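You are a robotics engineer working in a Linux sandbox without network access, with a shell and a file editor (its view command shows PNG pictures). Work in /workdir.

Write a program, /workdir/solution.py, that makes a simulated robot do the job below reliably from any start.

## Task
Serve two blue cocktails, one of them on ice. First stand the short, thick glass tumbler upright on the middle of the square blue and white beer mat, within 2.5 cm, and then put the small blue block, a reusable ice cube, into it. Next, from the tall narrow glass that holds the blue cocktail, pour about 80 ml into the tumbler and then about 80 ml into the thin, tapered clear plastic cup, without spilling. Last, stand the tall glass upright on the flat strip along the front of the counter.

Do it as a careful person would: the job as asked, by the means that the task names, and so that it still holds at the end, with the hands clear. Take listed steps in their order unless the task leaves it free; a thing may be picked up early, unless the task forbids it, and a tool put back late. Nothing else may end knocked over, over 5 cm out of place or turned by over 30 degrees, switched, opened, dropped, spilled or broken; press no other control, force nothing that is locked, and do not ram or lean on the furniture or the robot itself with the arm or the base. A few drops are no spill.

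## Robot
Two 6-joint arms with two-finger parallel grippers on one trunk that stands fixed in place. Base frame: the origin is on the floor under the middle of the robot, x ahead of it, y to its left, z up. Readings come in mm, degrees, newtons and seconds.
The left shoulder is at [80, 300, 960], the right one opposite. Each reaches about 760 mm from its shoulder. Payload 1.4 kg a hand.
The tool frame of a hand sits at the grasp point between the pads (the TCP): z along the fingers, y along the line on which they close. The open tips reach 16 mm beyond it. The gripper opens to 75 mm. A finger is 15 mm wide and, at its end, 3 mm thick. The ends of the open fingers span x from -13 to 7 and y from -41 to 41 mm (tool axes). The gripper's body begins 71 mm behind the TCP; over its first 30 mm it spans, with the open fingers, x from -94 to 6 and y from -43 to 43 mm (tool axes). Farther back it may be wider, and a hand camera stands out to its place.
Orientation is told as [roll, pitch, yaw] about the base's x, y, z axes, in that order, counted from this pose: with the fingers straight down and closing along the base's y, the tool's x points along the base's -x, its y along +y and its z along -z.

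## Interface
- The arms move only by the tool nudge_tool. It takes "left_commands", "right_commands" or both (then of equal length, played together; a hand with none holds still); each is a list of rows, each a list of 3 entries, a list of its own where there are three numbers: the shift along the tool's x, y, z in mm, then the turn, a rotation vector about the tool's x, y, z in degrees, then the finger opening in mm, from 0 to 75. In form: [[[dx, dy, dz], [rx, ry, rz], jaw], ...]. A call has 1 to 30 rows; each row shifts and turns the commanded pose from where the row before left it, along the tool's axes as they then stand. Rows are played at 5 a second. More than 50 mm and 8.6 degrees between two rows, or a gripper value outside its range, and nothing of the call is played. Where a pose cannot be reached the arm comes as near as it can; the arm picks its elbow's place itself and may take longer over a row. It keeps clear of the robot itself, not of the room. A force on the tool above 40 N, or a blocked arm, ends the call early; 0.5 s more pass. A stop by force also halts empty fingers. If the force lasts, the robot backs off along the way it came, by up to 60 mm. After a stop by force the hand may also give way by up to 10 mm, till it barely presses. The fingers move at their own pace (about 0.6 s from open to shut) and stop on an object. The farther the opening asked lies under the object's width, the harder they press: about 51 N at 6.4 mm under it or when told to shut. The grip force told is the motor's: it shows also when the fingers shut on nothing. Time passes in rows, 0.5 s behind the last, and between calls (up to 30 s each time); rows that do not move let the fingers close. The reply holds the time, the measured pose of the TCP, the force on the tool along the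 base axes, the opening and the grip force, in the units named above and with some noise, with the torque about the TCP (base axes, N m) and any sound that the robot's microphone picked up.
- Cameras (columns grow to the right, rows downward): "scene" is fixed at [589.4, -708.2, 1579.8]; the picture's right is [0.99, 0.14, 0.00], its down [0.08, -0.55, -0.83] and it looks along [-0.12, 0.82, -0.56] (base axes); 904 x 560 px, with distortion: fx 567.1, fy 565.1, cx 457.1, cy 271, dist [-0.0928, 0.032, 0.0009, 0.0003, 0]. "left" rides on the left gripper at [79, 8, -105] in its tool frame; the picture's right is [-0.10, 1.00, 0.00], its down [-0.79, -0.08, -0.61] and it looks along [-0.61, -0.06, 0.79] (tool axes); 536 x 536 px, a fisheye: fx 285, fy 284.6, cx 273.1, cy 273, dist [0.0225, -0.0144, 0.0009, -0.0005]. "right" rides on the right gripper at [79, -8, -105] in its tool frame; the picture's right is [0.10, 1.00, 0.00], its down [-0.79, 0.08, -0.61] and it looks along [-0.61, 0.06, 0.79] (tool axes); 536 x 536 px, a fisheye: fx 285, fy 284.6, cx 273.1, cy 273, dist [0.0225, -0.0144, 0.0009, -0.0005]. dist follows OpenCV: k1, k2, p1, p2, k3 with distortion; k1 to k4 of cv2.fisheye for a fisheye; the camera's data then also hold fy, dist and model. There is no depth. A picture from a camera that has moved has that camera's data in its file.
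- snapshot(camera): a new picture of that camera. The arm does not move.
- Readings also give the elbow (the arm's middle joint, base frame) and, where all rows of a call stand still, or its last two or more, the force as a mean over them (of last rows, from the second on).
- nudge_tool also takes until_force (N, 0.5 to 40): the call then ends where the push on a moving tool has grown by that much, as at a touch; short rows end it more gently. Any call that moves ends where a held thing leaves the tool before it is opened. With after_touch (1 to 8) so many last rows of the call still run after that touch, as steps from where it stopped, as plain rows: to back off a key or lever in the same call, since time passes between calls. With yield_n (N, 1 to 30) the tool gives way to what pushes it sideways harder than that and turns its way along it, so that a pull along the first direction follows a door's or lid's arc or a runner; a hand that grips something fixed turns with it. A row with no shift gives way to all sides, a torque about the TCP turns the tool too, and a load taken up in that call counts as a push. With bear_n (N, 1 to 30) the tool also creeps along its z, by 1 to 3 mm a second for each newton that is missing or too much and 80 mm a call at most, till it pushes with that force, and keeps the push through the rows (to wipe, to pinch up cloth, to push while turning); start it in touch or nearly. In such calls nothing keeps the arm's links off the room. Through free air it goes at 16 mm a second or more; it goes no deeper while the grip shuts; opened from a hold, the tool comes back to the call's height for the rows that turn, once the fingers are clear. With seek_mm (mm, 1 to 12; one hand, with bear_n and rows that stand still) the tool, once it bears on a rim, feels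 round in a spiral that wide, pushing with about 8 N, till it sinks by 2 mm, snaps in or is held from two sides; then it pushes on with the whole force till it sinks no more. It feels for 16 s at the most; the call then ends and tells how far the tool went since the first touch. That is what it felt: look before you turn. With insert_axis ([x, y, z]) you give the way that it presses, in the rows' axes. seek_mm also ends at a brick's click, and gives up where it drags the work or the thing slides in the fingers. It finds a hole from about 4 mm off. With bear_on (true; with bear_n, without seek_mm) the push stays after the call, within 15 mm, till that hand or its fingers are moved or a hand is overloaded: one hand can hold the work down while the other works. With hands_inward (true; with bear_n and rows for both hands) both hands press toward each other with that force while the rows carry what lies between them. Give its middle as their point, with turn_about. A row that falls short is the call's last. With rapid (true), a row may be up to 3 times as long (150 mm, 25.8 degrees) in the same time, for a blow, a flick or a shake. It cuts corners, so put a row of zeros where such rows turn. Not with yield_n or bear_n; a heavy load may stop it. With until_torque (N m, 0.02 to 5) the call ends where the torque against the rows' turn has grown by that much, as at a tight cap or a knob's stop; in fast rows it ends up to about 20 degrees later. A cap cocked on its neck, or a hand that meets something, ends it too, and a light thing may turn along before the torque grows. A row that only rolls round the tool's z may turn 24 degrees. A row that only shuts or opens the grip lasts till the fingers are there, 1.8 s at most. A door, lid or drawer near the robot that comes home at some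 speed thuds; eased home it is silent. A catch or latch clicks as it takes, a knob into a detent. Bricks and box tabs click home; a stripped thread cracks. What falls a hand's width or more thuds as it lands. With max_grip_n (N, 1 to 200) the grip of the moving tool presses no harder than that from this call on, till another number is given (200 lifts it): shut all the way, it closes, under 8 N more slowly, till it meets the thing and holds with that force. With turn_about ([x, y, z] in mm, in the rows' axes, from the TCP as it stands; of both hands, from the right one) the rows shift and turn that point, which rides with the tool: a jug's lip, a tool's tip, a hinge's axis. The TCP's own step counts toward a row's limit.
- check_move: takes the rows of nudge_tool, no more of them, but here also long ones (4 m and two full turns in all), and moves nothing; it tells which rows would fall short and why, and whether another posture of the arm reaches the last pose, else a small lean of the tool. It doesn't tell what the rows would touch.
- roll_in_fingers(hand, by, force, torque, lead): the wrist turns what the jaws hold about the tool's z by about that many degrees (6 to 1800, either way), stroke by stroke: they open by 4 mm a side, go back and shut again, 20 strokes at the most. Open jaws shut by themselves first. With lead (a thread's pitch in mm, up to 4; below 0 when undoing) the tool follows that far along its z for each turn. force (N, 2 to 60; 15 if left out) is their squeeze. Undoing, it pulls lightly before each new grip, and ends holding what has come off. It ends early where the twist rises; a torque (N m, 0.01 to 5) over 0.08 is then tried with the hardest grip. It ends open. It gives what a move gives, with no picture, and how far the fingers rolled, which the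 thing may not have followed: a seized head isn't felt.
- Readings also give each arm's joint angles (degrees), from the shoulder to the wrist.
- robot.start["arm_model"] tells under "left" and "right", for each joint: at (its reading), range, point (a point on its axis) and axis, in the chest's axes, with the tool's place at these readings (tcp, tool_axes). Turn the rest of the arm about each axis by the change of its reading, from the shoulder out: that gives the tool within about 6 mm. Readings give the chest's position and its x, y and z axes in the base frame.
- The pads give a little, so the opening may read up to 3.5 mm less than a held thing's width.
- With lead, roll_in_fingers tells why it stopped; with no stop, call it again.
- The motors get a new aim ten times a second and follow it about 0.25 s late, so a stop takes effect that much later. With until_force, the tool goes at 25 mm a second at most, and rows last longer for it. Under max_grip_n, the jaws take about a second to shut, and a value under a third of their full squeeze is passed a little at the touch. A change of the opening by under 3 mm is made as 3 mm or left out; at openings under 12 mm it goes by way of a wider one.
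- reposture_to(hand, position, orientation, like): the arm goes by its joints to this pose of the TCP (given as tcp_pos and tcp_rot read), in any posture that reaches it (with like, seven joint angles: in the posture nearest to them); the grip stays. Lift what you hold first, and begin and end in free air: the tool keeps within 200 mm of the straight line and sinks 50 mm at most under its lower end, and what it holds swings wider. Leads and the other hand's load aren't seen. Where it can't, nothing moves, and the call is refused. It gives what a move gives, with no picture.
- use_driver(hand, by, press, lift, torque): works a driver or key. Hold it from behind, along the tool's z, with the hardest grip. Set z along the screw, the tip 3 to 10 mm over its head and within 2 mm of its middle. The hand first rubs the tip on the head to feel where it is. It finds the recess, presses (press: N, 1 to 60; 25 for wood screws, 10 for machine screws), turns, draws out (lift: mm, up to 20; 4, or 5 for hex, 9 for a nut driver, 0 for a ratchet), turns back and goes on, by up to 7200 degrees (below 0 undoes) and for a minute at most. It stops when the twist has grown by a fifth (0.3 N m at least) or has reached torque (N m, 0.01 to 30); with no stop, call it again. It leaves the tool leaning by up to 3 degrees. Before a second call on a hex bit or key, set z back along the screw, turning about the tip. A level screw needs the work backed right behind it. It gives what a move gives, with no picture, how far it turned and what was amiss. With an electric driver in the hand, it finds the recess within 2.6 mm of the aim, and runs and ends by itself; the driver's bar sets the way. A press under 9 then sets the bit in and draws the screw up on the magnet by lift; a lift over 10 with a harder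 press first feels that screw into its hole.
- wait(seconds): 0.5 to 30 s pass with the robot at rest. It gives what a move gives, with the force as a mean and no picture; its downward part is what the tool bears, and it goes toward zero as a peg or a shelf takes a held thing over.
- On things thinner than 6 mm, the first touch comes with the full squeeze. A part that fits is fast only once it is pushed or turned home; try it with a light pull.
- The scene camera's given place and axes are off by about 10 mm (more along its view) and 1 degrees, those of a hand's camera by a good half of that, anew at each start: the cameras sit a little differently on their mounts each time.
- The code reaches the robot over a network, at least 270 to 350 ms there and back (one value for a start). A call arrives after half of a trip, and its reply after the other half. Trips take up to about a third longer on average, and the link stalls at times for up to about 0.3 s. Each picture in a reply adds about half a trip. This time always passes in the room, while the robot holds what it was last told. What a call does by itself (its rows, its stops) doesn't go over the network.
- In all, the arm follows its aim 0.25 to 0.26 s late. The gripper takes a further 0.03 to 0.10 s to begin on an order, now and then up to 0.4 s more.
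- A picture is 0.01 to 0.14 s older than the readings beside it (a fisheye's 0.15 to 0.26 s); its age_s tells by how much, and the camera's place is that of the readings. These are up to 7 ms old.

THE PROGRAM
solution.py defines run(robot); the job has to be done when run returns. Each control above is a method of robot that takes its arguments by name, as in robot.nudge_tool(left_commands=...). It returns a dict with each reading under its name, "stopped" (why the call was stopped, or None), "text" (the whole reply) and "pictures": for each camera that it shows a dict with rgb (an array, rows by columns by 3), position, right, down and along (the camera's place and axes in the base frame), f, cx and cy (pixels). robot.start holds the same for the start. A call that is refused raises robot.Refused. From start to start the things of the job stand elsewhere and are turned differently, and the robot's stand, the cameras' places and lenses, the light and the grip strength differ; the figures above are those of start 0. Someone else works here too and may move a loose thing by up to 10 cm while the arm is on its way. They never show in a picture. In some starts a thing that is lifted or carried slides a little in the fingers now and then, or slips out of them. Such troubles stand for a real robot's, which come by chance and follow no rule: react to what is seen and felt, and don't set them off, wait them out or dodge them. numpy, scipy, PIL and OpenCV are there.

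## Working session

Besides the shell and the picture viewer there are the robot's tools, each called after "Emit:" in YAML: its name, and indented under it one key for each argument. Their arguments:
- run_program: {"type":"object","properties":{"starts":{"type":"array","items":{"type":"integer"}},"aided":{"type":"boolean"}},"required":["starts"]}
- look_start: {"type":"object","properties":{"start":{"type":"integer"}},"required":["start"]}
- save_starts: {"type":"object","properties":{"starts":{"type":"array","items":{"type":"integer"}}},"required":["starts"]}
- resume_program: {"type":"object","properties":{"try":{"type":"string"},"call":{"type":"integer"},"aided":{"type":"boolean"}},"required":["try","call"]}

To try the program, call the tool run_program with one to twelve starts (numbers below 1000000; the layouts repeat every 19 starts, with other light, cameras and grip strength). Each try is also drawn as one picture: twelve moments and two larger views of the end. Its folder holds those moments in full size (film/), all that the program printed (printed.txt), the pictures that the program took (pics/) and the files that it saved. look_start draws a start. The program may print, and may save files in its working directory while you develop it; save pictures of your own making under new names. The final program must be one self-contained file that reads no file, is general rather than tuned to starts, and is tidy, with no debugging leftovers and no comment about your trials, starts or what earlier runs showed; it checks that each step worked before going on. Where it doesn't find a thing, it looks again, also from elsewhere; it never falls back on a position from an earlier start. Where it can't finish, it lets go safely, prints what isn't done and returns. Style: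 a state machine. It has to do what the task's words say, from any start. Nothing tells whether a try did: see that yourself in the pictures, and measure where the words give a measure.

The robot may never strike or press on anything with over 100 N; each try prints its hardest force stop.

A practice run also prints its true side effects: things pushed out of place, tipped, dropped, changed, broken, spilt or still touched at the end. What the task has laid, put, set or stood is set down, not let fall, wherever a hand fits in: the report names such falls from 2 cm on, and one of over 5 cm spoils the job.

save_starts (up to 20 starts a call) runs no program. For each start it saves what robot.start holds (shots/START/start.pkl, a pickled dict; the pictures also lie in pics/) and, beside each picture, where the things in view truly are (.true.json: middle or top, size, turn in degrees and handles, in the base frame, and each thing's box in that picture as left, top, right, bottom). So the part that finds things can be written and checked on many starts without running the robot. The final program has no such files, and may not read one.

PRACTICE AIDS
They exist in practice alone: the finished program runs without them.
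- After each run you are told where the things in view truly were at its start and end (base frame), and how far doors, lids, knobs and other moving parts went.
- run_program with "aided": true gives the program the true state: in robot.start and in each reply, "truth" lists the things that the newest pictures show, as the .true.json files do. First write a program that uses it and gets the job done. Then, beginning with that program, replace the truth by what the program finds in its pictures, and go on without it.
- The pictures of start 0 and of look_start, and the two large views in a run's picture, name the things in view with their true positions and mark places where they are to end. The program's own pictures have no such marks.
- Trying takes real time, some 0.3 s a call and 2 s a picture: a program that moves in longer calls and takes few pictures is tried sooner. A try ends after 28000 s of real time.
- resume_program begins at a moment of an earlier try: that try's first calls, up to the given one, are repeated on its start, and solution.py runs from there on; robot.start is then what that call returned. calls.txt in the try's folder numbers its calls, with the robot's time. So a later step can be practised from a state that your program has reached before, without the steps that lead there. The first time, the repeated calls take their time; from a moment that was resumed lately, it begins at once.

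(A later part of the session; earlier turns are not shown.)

```bash
cd /workdir/dev && cat > tpre.py <<'E'
from util import *
m=module(); D=pickle.load(open('/tmp/gdata.pkl','rb')); rng=np.random.default_rng(0); ims=[]
pat=sys.argv[1] if len(sys.argv)>1 else ''
for d in D:
    if d['load'] or d['place'] is None or not d['name'].startswith(pat): continue
    v=m.View(d['pic']); v.position,v.axes=d['mount']; p,A=d['pose']; c=m.CloseUp(v)
    out=[]
    for off in([0,0,0],[0,7,0],[0,-7,5],[0,45,0],[0,-45,0]):
        L=m.Load('glass',(d['place'][:3]-p)@A+off,A.T,75,0)
        L2,sc=c.locate(L,np.array([4,6,6,2,2.]),rng); out.append('%s %.2f'%(((L2.foot+70*L2.axes[:,2])-(L.foot+70*L.axes[:,2])+off).round(1),sc))
        if not any(off):
            print(d['name'],c.last[0],c.last[1]); im=big(v,2); dots(im,v.project(m.posed(m.glass_curves(((v.position-L2.foot)@L2.axes)[None]),L2.foot,L2.axes)))
            ims.append(label(im[140:900,330:770][::-1,::-1].copy(),d['name']))
    print('   ',*out)
save(ims[:4],4)
E
python tpre.py
```

```text
08:0:141 [ 2.45  3.91 -1.26 -0.28  0.46] [0.66 0.44 0.39 0.67 0.44 0.71 0.46]
    [-2.8 -1.4  3.1] 0.76 [-2.8 -1.3  3.3] 0.76 [-2.9 -1.5  3.9] 0.75 [-1.1 39.1  4.1] 0.15 [  0.7 -38.8   5.3] 0.19
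08:1:096 [ 1.67  1.89  3.75 -0.47  0.17] [0.86 0.78 0.42 0.76 0.31 0.61 0.57]
    [-1.9  3.5  1.4] 0.73 [-1.9  3.7  1.2] 0.73 [-1.9  3.3  1.5] 0.73 [-0.8 38.9 -6.9] 0.22 [ -3.3 -28.2   5.6] 0.30
08:17:095 [ 1.33  3.36  2.76 -0.39  0.14] [0.83 0.58 0.48 0.74 0.37 0.73 0.5 ]
    [-2.   2.6  2.9] 0.76 [-2.   2.6  2.6] 0.76 [-2.1  2.5  3.4] 0.76 [-1.7 42.9  1.4] 0.19 [ -1.6 -16.8   3.8] 0.38
08:5:094 [1.2  5.24 0.73 0.4  0.03] [0.9  0.88 0.5  0.79 0.36 0.64 0.47]
    [-2.5  0.9  4.7] 0.72 [-2.4  1.1  4.6] 0.72 [-2.5  0.8  5.7] 0.72 [-3.1 31.6  6.5] 0.20 [ -1.4 -30.9  -1.3] 0.15
```

View /tmp/a.png

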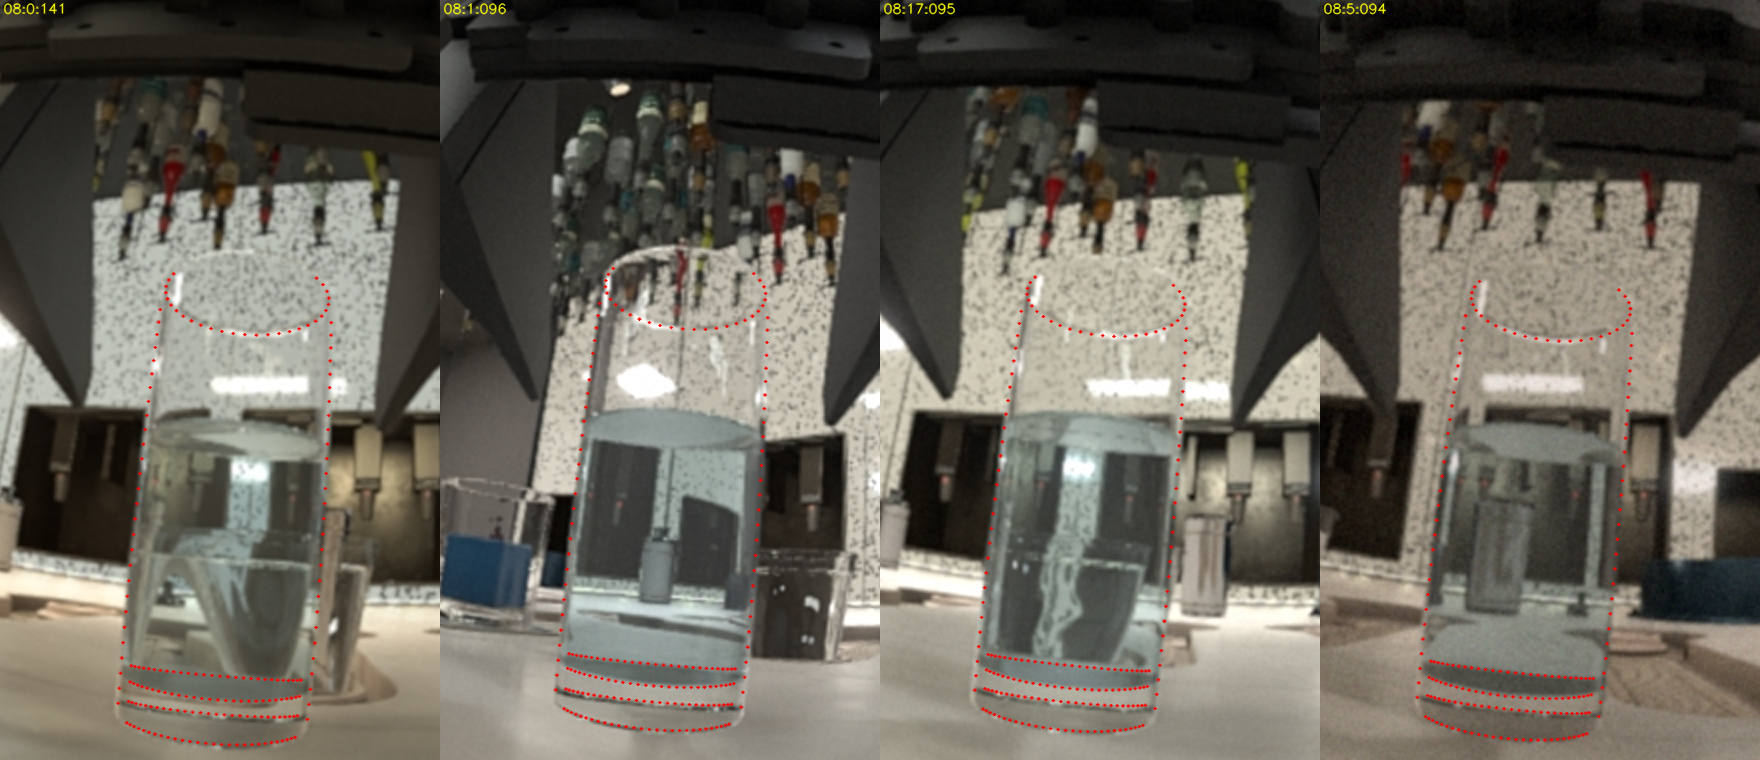

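```bash
cd /workdir/dev && cat > tscan.py <<'E'
from util import *
import util
D=pickle.load(open('/tmp/gdata.pkl','rb')); src=build()
for r0,fl in((30,13),(29.4,13),(28.8,13),(29.4,12.5),(29.4,13.5)):
    m=types.ModuleType('s'); exec(src.replace('[30.0, GLASS.radius]','[%f, GLASS.radius]'%r0).replace('GLASS_FLOOR = 13.0','GLASS_FLOOR = %f'%fl),m.__dict__)
    rng=np.random.default_rng(0); R={0:[],1:[]}
    for i,d in enumerate(D):
        if d['load'] and i%3: continue
        v=m.View(d['pic']); v.position,v.axes=d['mount']; p,A=d['pose']; c=m.CloseUp(v)
        L=m.Load(*d['load']) if d['load'] else m.Load('glass',(d['place'][:3]-p)@A,A.T,75,0)
        L2,sc=c.locate(L,np.array([7,5,4,2,4.]),rng); R[bool(d['load'])].append(np.r_[sc,c.last[0],c.last[1]])
    for k in R: print(r0,fl,k,'%.3f'%np.mean(R[k],0)[0],np.mean(R[k],0)[1:])
E
python tscan.py
```

```text
30 13 0 0.740 [ 1.91  3.3   1.4  -0.15  0.38  0.81  0.67  0.45  0.74  0.37  0.67  0.49]
30 13 1 0.817 [1.04 1.73 0.09 0.1  0.04 0.84 0.85 0.54 0.76 0.42 0.69 0.67]
29.4 13 0 0.742 [ 2.19  2.69  1.36 -0.19  0.63  0.82  0.68  0.46  0.74  0.37  0.68  0.49]
29.4 13 1 0.824 [1.06 0.94 0.02 0.08 0.38 0.84 0.87 0.55 0.77 0.42 0.7  0.67]
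28.8 13 0 0.739 [ 2.59  1.84  1.33 -0.17  0.92  0.82  0.68  0.47  0.73  0.36  0.68  0.47]
28.8 13 1 0.830 [ 1.13 -0.13  0.14 -0.28  0.57  0.84  0.89  0.54  0.8   0.44  0.68  0.67]
29.4 12.5 0 0.735 [ 2.97  2.71  1.38 -0.18  0.96  0.81  0.66  0.41  0.74  0.37  0.69  0.49]
29.4 12.5 1 0.820 [1.47 0.96 0.04 0.08 0.74 0.83 0.87 0.53 0.76 0.42 0.7  0.67]
29.4 13.5 0 0.745 [ 1.51  2.52  1.46 -0.28  0.34  0.82  0.68  0.49  0.74  0.37  0.67  0.49]
29.4 13.5 1 0.825 [ 0.64  0.8   0.16 -0.14  0.02  0.84  0.86  0.56  0.79  0.43  0.66  0.67]
```

```bash
cd /workdir/dev && cat > tstiff.py <<'E'
from runv import *
from scipy.spatial.transform import Rotation as Ro
m=module(); rows=[]
for run in sorted(glob.glob('/workdir/runs/*_start*')):
    if int(os.path.basename(run)[:3])<int(sys.argv[1]) or not os.path.exists(run+'/log.pkl'): continue
    log=pickle.load(open(run+'/log.pkl','rb')); st=log[0]
    ARM={h:m.Arm(st['arm_model'][h],np.array(st['chest position']),sg) for h,sg in(('left',1),('right',-1))}; prev={}
    for r in log[1:]:
        if r['call']!='nudge_tool': continue
        h=[k for k in r['kw'] if k.endswith('commands')][0][:-9]; H=r['hands'][h]; a=ARM[h]
        p=np.array(r[h+'_tcp_pos']); A=Ro.from_euler('xyz',r[h+'_tcp_rot'],degrees=True).as_matrix()@m.FINGERS_DOWN
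        q=a.posture(p,A)[0]; c=a.posture(*H['command'])[0]; dq=c-prev.get(h,c); prev[h]=c
        if 'set_down' in r['tag'] or 'grip' in r['tag']: continue
        n=H['load'][0] if H['load'] else 'none'; w=m.SHAPES[n].weight if H['load'] else 0
        if n=='glass' and r['volume']: w-=(215-r['volume'])*.0098
        tau=a.give(p,A,w,H['centre'])*a.STIFFNESS/1000; tau0=a.give(p,A,5,np.array([-30,0,-100.]))*a.STIFFNESS/1000
        rows.append((n,q-c,tau,np.tanh(dq/2),tau0,os.path.basename(run)))
N=np.array([r[0] for r in rows]); E,T,S,T0=(np.array([r[i] for r in rows]) for i in(1,2,3,4))
for j in range(6):
    X=np.c_[[T[:,j]*(N==n) for n in('tumbler','cube','glass')]+[S[:,j],T0[:,j],np.ones(len(N))]].T
    k=np.linalg.lstsq(X,E[:,j],rcond=None)[0]; print(j,'k',1/(k[:3]+1e-9),'fric',k[3].round(2),'own',(k[4]*T0[:,j].mean()).round(2),'c',k[5].round(2),'rms',np.std(E[:,j]-X@k).round(2),np.std(E[:,j]).round(2))
E
python tstiff.py 8; cd ..; dev/notes.sh '==|--|saw (left|right)|miss|holds|grip|depth' runs/008_start1 | head -70
```

```text
0 k [1.e+09 1.e+09 1.e+09] fric -0.23 own 0.0 c -0.03 rms 0.17 0.23
1 k [81.61 49.21 84.78] fric -0.64 own -0.01 c 0.02 rms 0.5 1.0
2 k [97.52 93.67 91.12] fric -0.28 own 0.1 c 0.03 rms 0.57 0.88
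3 k [ 9.53  8.21 10.98] fric -0.37 own -0.04 c -0.0 rms 0.46 2.26
4 k [ 12.21 138.05   9.75] fric -0.35 own -0.01 c -0.04 rms 0.25 0.95
5 k [14.86  1.05  8.67] fric -0.29 own -0.01 c -0.03 rms 0.24 0.82
### runs/008_start1
#0 t0 == prepare
#4 t7 == survey
#5 t7 -- search glass
#7 t12 saw right glass score 0.88 z 1.5 tilt [-1.1 -2.1] d 326 map-true [-7.5 -0.4]
#7 t12 -- search tumbler
#10 t18 saw left mat score 1.00 z 13.3 tilt [-0.3 -3.5] d 440 map-true [-7.5 -3.5]
#10 t18 saw left tumbler score 0.93 z 0.2 tilt [-0.7 -0.8] d 309 map-true [-9.5 -2.2]
#10 t18 -- search cube
#12 t22 saw left mat score 0.98 z 3.0 tilt [-0.8 0.1] d 269 map-true [-10.3 -3.1]
#12 t22 saw left cube score 0.97 z 1.4 tilt [-0.2 0.1] d 211 map-true [-10.1 -2.2]
#12 t22 -- search cup
#15 t31 saw right cup score 0.66 z 1.3 tilt [0.1 -1.4] d 274 map-true [-6.4 -4.5]
#15 t31 == take_tumbler
#16 t31 miss scene mat span 75
#16 t31 miss scene mat span 260
#16 t31 miss scene cube span 73
#16 t31 miss scene cube span 260
#16 t31 -- pick tumbler
#17 t36 grip 36.0 -> 35.9 err [1.6 0.7 -2. ] [-0.3 0.2 -0.1]
#17 t36 -- inspect tumbler
#19 t40 saw right tumbler score 0.72 z 7.4 tilt [1.1 0.7] d 217 map-true [-7.8 -0.9]
#27 t54 grip 0.0 -> 6.9 err [0.7 -0.2 -3.3] [-0. 0.5 -0.2]
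#29 t59 holds tumbler right pitch 60.0 az 30 width 6.9 6.5 foot [74.8 37.5 49.6] offsets [-0.2 0.4 -0.1 2.7 -1. -1.2 -1.9 -2.4 1.6]
#29 t59 == place_tumbler
#29 t59 -- inspect mat
#31 t63 saw right mat score 0.80 z 0.2 tilt [-0.2 0.2] d 176 map-true [-8.5 -1.4]
#31 t63 -- set_down
#37 t76 grip 36.0 -> 36.5 err [2.3 0.2 -7.3] [-0.1 0.2 -0.1]
#38 t79 -- inspect tumbler
#40 t81 saw right tumbler score 0.75 z 0.6 tilt [-0.3 0.4] d 238 map-true [-9.7 3.2]
#40 t81 saw right cup score 0.81 z -4.2 tilt [-0.9 -0.2] d 343 map-true [-5. 1.]
#40 t81 == take_cube
#41 t81 miss scene mat span 67
#41 t81 miss scene mat span 260
#41 t81 -- pick cube
#42 t84 grip 62.0 -> 62.6 err [-0.5 -0.2 4.2] [0.3 -0.4 -0.3]
#42 t84 -- inspect cube
#44 t86 saw right cube score 0.97 z -1.2 tilt [0.3 0.3] d 195 map-true [-9.1 1.2]
#49 t96 grip 0.0 -> 44.3 err [-0.7 -0.3 -0.6] [-0.3 -0.1 -0.3]
#51 t101 holds cube right pitch 40.0 az 44 width 44.3 44.3 foot [29.8 0. 37.4] offsets [0.1 0.2 0. 2.3 -0.7 -0.9 -2.9 -1. 1.7]
#51 t101 == lower_cube
#51 t101 -- inspect tumbler
#53 t104 saw right tumbler score 0.95 z 3.1 tilt [0.3 -0. ] d 262 map-true [-8.5 2.4]
#53 t104 saw right cup score 0.70 z -4.4 tilt [-0.6 0.4] d 408 map-true [-4.6 0.4]
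#53 t104 -- inspect tumbler
#55 t108 saw right tumbler score 0.94 z 2.9 tilt [0.1 -0.3] d 274 map-true [-8.3 2.6]
#55 t108 -- inspect tumbler
#57 t111 saw right tumbler score 0.94 z 0.6 tilt [-0.4 0.3] d 284 map-true [-8.2 2.6]
#57 t111 saw right cup score 0.72 z -3.7 tilt [-0.2 0.5] d 441 map-true [-4.8 0. ]
#57 t111 -- inspect tumbler
#59 t115 saw right tumbler score 0.84 z -1.8 tilt [-0. 0.2] d 289 map-true [-8.3 2.6]
#59 t115 saw right cup score 0.69 z -4.4 tilt [-0.4 -0.9] d 352 map-true [-4.5 0.5]
#62 t122 depth 64.32
#66 t130 grip 51.3 -> 51.4 err [-1.5 -1.4 -4.7] [-0.3 1.2 0.2]
#68 t135 grip 62.0 -> 62.4 err [-1.5 0.2 -12.3] [-0.9 2.6 0.3]
#68 t135 -- inspect tumbler
#69 t135 saw right tumbler score 0.86 z 2.4 tilt [0.4 -0.8] d 233 map-true [-8.5 3.4]
#69 t135 saw right cup score 0.77 z -3.0 tilt [-0.7 0. ] d 352 map-true [-4.7 0.7]
#69 t135 == take_glass
#70 t135 miss scene mat span 67
#70 t135 miss scene mat span 260
#70 t135 -- pick glass
#71 t138 grip 75.0 -> 75.0 err [-1.5 0.2 -12.2] [-0.9 2.6 0.3]
#71 t138 -- inspect glass
#73 t141 saw right glass score 0.91 z -1.7 tilt [-0.6 -0.3] d 269 map-true [-7.6 1.1]
#73 t141 saw right tumbler score 0.69 z -4.0 tilt [0.1 0.2] d 419 map-true [-7.9 3.2]
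#73 t141 saw right cup score 0.75 z -3.0 tilt [-0.4 0.6] d 432 map-true [-4.1 1. ]
#79 t154 grip 0.0 -> 60.9 err [-0.1 -1.6 0.6] [-0.2 0.1 -0.1]
#81 t160 holds glass right pitch 75.0 az 36 width 60.9 60.9 foot [84.1 0. 21.9] offsets [0. 0.5 -0.3 2. -0.8 -0.8 -5.1 -0.5 1.8]
```

```bash
cd /workdir && sed -i 's/STIFFNESS = np.array(\[80.0, 80.0, 80.0, 40.0, 10.0, 10.0\])/STIFFNESS = np.array([80.0, 80.0, 90.0, 10.0, 10.0, 10.0])/' src/e_arm.py && cd dev && cat > tcup2.py <<'E'
from runv import *
m=module(); ims=[]; S=[]
for run in sorted(glob.glob('/workdir/runs/%s_start*'%sys.argv[1])):
    for r,h,v,T in replay(m,run,lambda r:'tip' not in r['tag']):
        if h is None: continue
        P=r['next']['places'].get('cup'); t=tplace(T['plastic cup']) if 'plastic cup' in T else None
        if P is None and t is None: continue
        if P is None: P=t; 
        px=v.project(m.CUP.outline(None)[0]+P[:3]); ray=v.position-P[:3]-75*m.UP; d=np.linalg.norm(ray); sl=np.degrees(np.arcsin(ray[2]/d))
        if v.sees(px).mean()<.6 or d>450 or sl<20: continue
        out=[]
        for ring in(41,40.3):
            m.CUP.ring=ring; s=m.find(v,m.CUP,P[:2]+np.array([[-1],[1]])*(130 if 'cup' not in r['places'] else 40),(-16,0,16),30)
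            out.append((s[0].score,s[0].place[2]-895,m.flat_distance(s[0].place,P),s[1].score if len(s)>1 and m.flat_distance(s[1].place,s[0].place)>8 else 0) if s else (0,0,0,0))
        S.append(out); print(os.path.basename(run),os.path.basename(r['file']),'known' if 'cup' in r['places'] else 'NEW','d%.0f s%.0f'%(d,sl),np.array(out).ravel())
        if 'cup' not in r['places']:
            c=px.mean(0).astype(int); im=cv2.copyMakeBorder(big(v,3),300,300,300,300,0)[c[1]*3+90:c[1]*3+510,c[0]*3+90:c[0]*3+510]; ims.append(label(im[::-1,::-1].copy(),r['file'][14:-10])[::-1,::-1])
print(np.median(S,0)); save(ims[:12],4)
E
python tcup2.py 008
```

```text
008_start0 008_right.png NEW d323 s37 [ 0.56 -6.78 10.11  0.    0.52 -4.21  6.9   0.  ]
008_start0 019_right.png NEW d219 s33 [  0.53   6.59  11.4    0.45   0.46   1.74 162.49   0.48]
008_start0 027_right.png NEW d373 s22 [  0.62 -11.59 213.95   0.37   0.66  -8.99 206.04   0.36]
008_start0 030_right.png NEW d257 s31 [ 0.55 -5.25  7.79  0.    0.52 -2.61  5.06  0.  ]
008_start0 068_right.png NEW d241 s35 [ 0.73 -1.06  0.84  0.    0.73  1.3   2.54  0.  ]
008_start0 136_right.png known d317 s34 [ 0.44 -6.44  8.51  0.    0.44 -3.28  3.89  0.  ]
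008_start0 166_right.png known d217 s26 [ 0.31  1.69 47.11  0.28  0.25  6.03 41.44  0.28]
008_start0 170_right.png known d244 s28 [ 0.75 -0.38  0.21  0.    0.75  1.65  3.68  0.  ]
008_start0 173_right.png known d211 s24 [0.81 0.16 2.13 0.   0.81 1.61 3.28 0.51]
008_start0 184_right.png known d208 s23 [0.79 1.05 0.72 0.   0.79 2.44 3.94 0.48]
008_start0 195_right.png known d212 s24 [ 0.76 -0.08  0.32  0.    0.76  1.4   3.61  0.  ]
008_start0 206_right.png known d348 s31 [ 0.49  4.29 13.37  0.48  0.47  2.82 12.6   0.  ]
008_start1 019_right.png NEW d224 s34 [ 0.67 -0.34  0.47  0.51  0.69  1.78  2.73  0.62]
008_start1 051_right.png known d301 s24 [ 0.8  -2.15  2.2   0.    0.79 -0.01  2.57  0.  ]
008_start1 068_right.png known d368 s23 [ 0.7  -2.18  3.14  0.    0.7   0.26  2.7   0.  ]
008_start1 073_right.png known d405 s21 [ 0.72 -2.01  2.75  0.    0.72  0.57  3.89  0.  ]
008_start1 076_right.png known d303 s29 [ 0.7  -3.15  3.45  0.    0.7  -1.14  0.28  0.  ]
008_start1 088_right.png known d313 s23 [ 0.78 -1.33  0.62  0.    0.78  0.81  4.54  0.  ]
008_start1 092_right.png known d392 s25 [ 0.75 -1.9   2.18  0.    0.75  0.93  4.12  0.  ]
008_start1 133_right.png known d215 s27 [ 0.89 -0.89  0.64  0.    0.89  0.7   3.36  0.  ]
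008_start1 136_right.png known d211 s23 [ 0.87 -0.59  0.98  0.    0.89  0.79  4.09  0.  ]
008_start1 146_right.png known d209 s23 [0.87 0.67 0.85 0.   0.87 2.1  3.81 0.52]
008_start1 156_right.png known d210 s23 [0.9  0.12 0.8  0.   0.9  1.54 3.34 0.  ]
008_start1 168_right.png known d382 s30 [ 0.51 -5.81 12.47  0.    0.5  -2.17  6.83  0.  ]
008_start17 008_right.png NEW d422 s28 [ 0.61 -4.61  7.56  0.53  0.59 -1.87  8.42  0.56]
008_start17 022_right.png NEW d284 s36 [ 0.71 -0.9   0.59  0.    0.71  1.63  2.99  0.  ]
008_start17 092_right.png known d396 s29 [ 0.56 -6.2   6.91  0.    0.57 -2.92  5.67  0.  ]
008_start17 132_right.png known d220 s25 [ 0.34 19.06 29.89  0.23  0.31 18.09 30.83  0.23]
008_start17 139_right.png known d216 s21 [0.86 0.26 2.05 0.   0.84 1.59 5.32 0.58]
008_start17 149_right.png known d216 s22 [0.81 1.84 2.81 0.   0.81 3.24 6.21 0.  ]
008_start17 159_right.png known d217 s23 [0.84 0.89 1.51 0.7  0.83 2.3  4.83 0.64]
008_start17 171_right.png known d382 s26 [ 0.47 -0.32  9.22  0.    0.47  0.05  4.54  0.46]
008_start5 009_right.png NEW d310 s36 [ 0.66 -2.45  8.7   0.    0.67  0.62  6.85  0.  ]
008_start5 016_right.png NEW d431 s23 [  0.65  15.37 125.51   0.     0.62  17.36 119.07   0.52]
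008_start5 019_right.png NEW d289 s34 [ 0.69 -1.18  0.95  0.    0.72  1.47  2.95  0.  ]
008_start5 070_right.png known d403 s26 [ 0.65 -0.52  1.88  0.    0.65  2.66  8.32  0.  ]
008_start5 073_right.png known d436 s24 [ 0.67 -3.46  5.7   0.    0.67 -0.48  1.38  0.  ]
008_start5 075_right.png known d388 s27 [ 0.69 -2.15  1.61  0.    0.7   0.49  3.7   0.  ]
008_start5 090_right.png known d368 s35 [0.57 0.4  1.2  0.   0.57 1.58 2.57 0.  ]
008_start5 134_right.png known d219 s26 [ 0.81 -0.08  0.34  0.32  0.81  1.57  3.11  0.32]
008_start5 138_right.png known d215 s23 [ 0.67 -0.21  0.74  0.53  0.68  1.16  2.59  0.53]
008_start5 148_right.png known d216 s23 [0.71 0.55 2.17 0.   0.7  1.94 1.79 0.  ]
008_start5 158_right.png known d218 s24 [  0.5  -13.81  38.61   0.31   0.49 -13.07  36.89   0.32]
008_start5 169_right.png known d217 s24 [0.74 0.1  2.24 0.57 0.74 1.66 1.68 0.57]
008_start5 178_right.png known d215 s22 [0.73 0.87 0.62 0.   0.72 2.24 2.82 0.53]
008_start5 189_right.png known d388 s30 [0.52 0.33 2.32 0.   0.53 3.53 7.84 0.  ]
[[ 0.69 -0.45  2.19  0.  ]
 [ 0.7   1.44  3.92  0.  ]]
```

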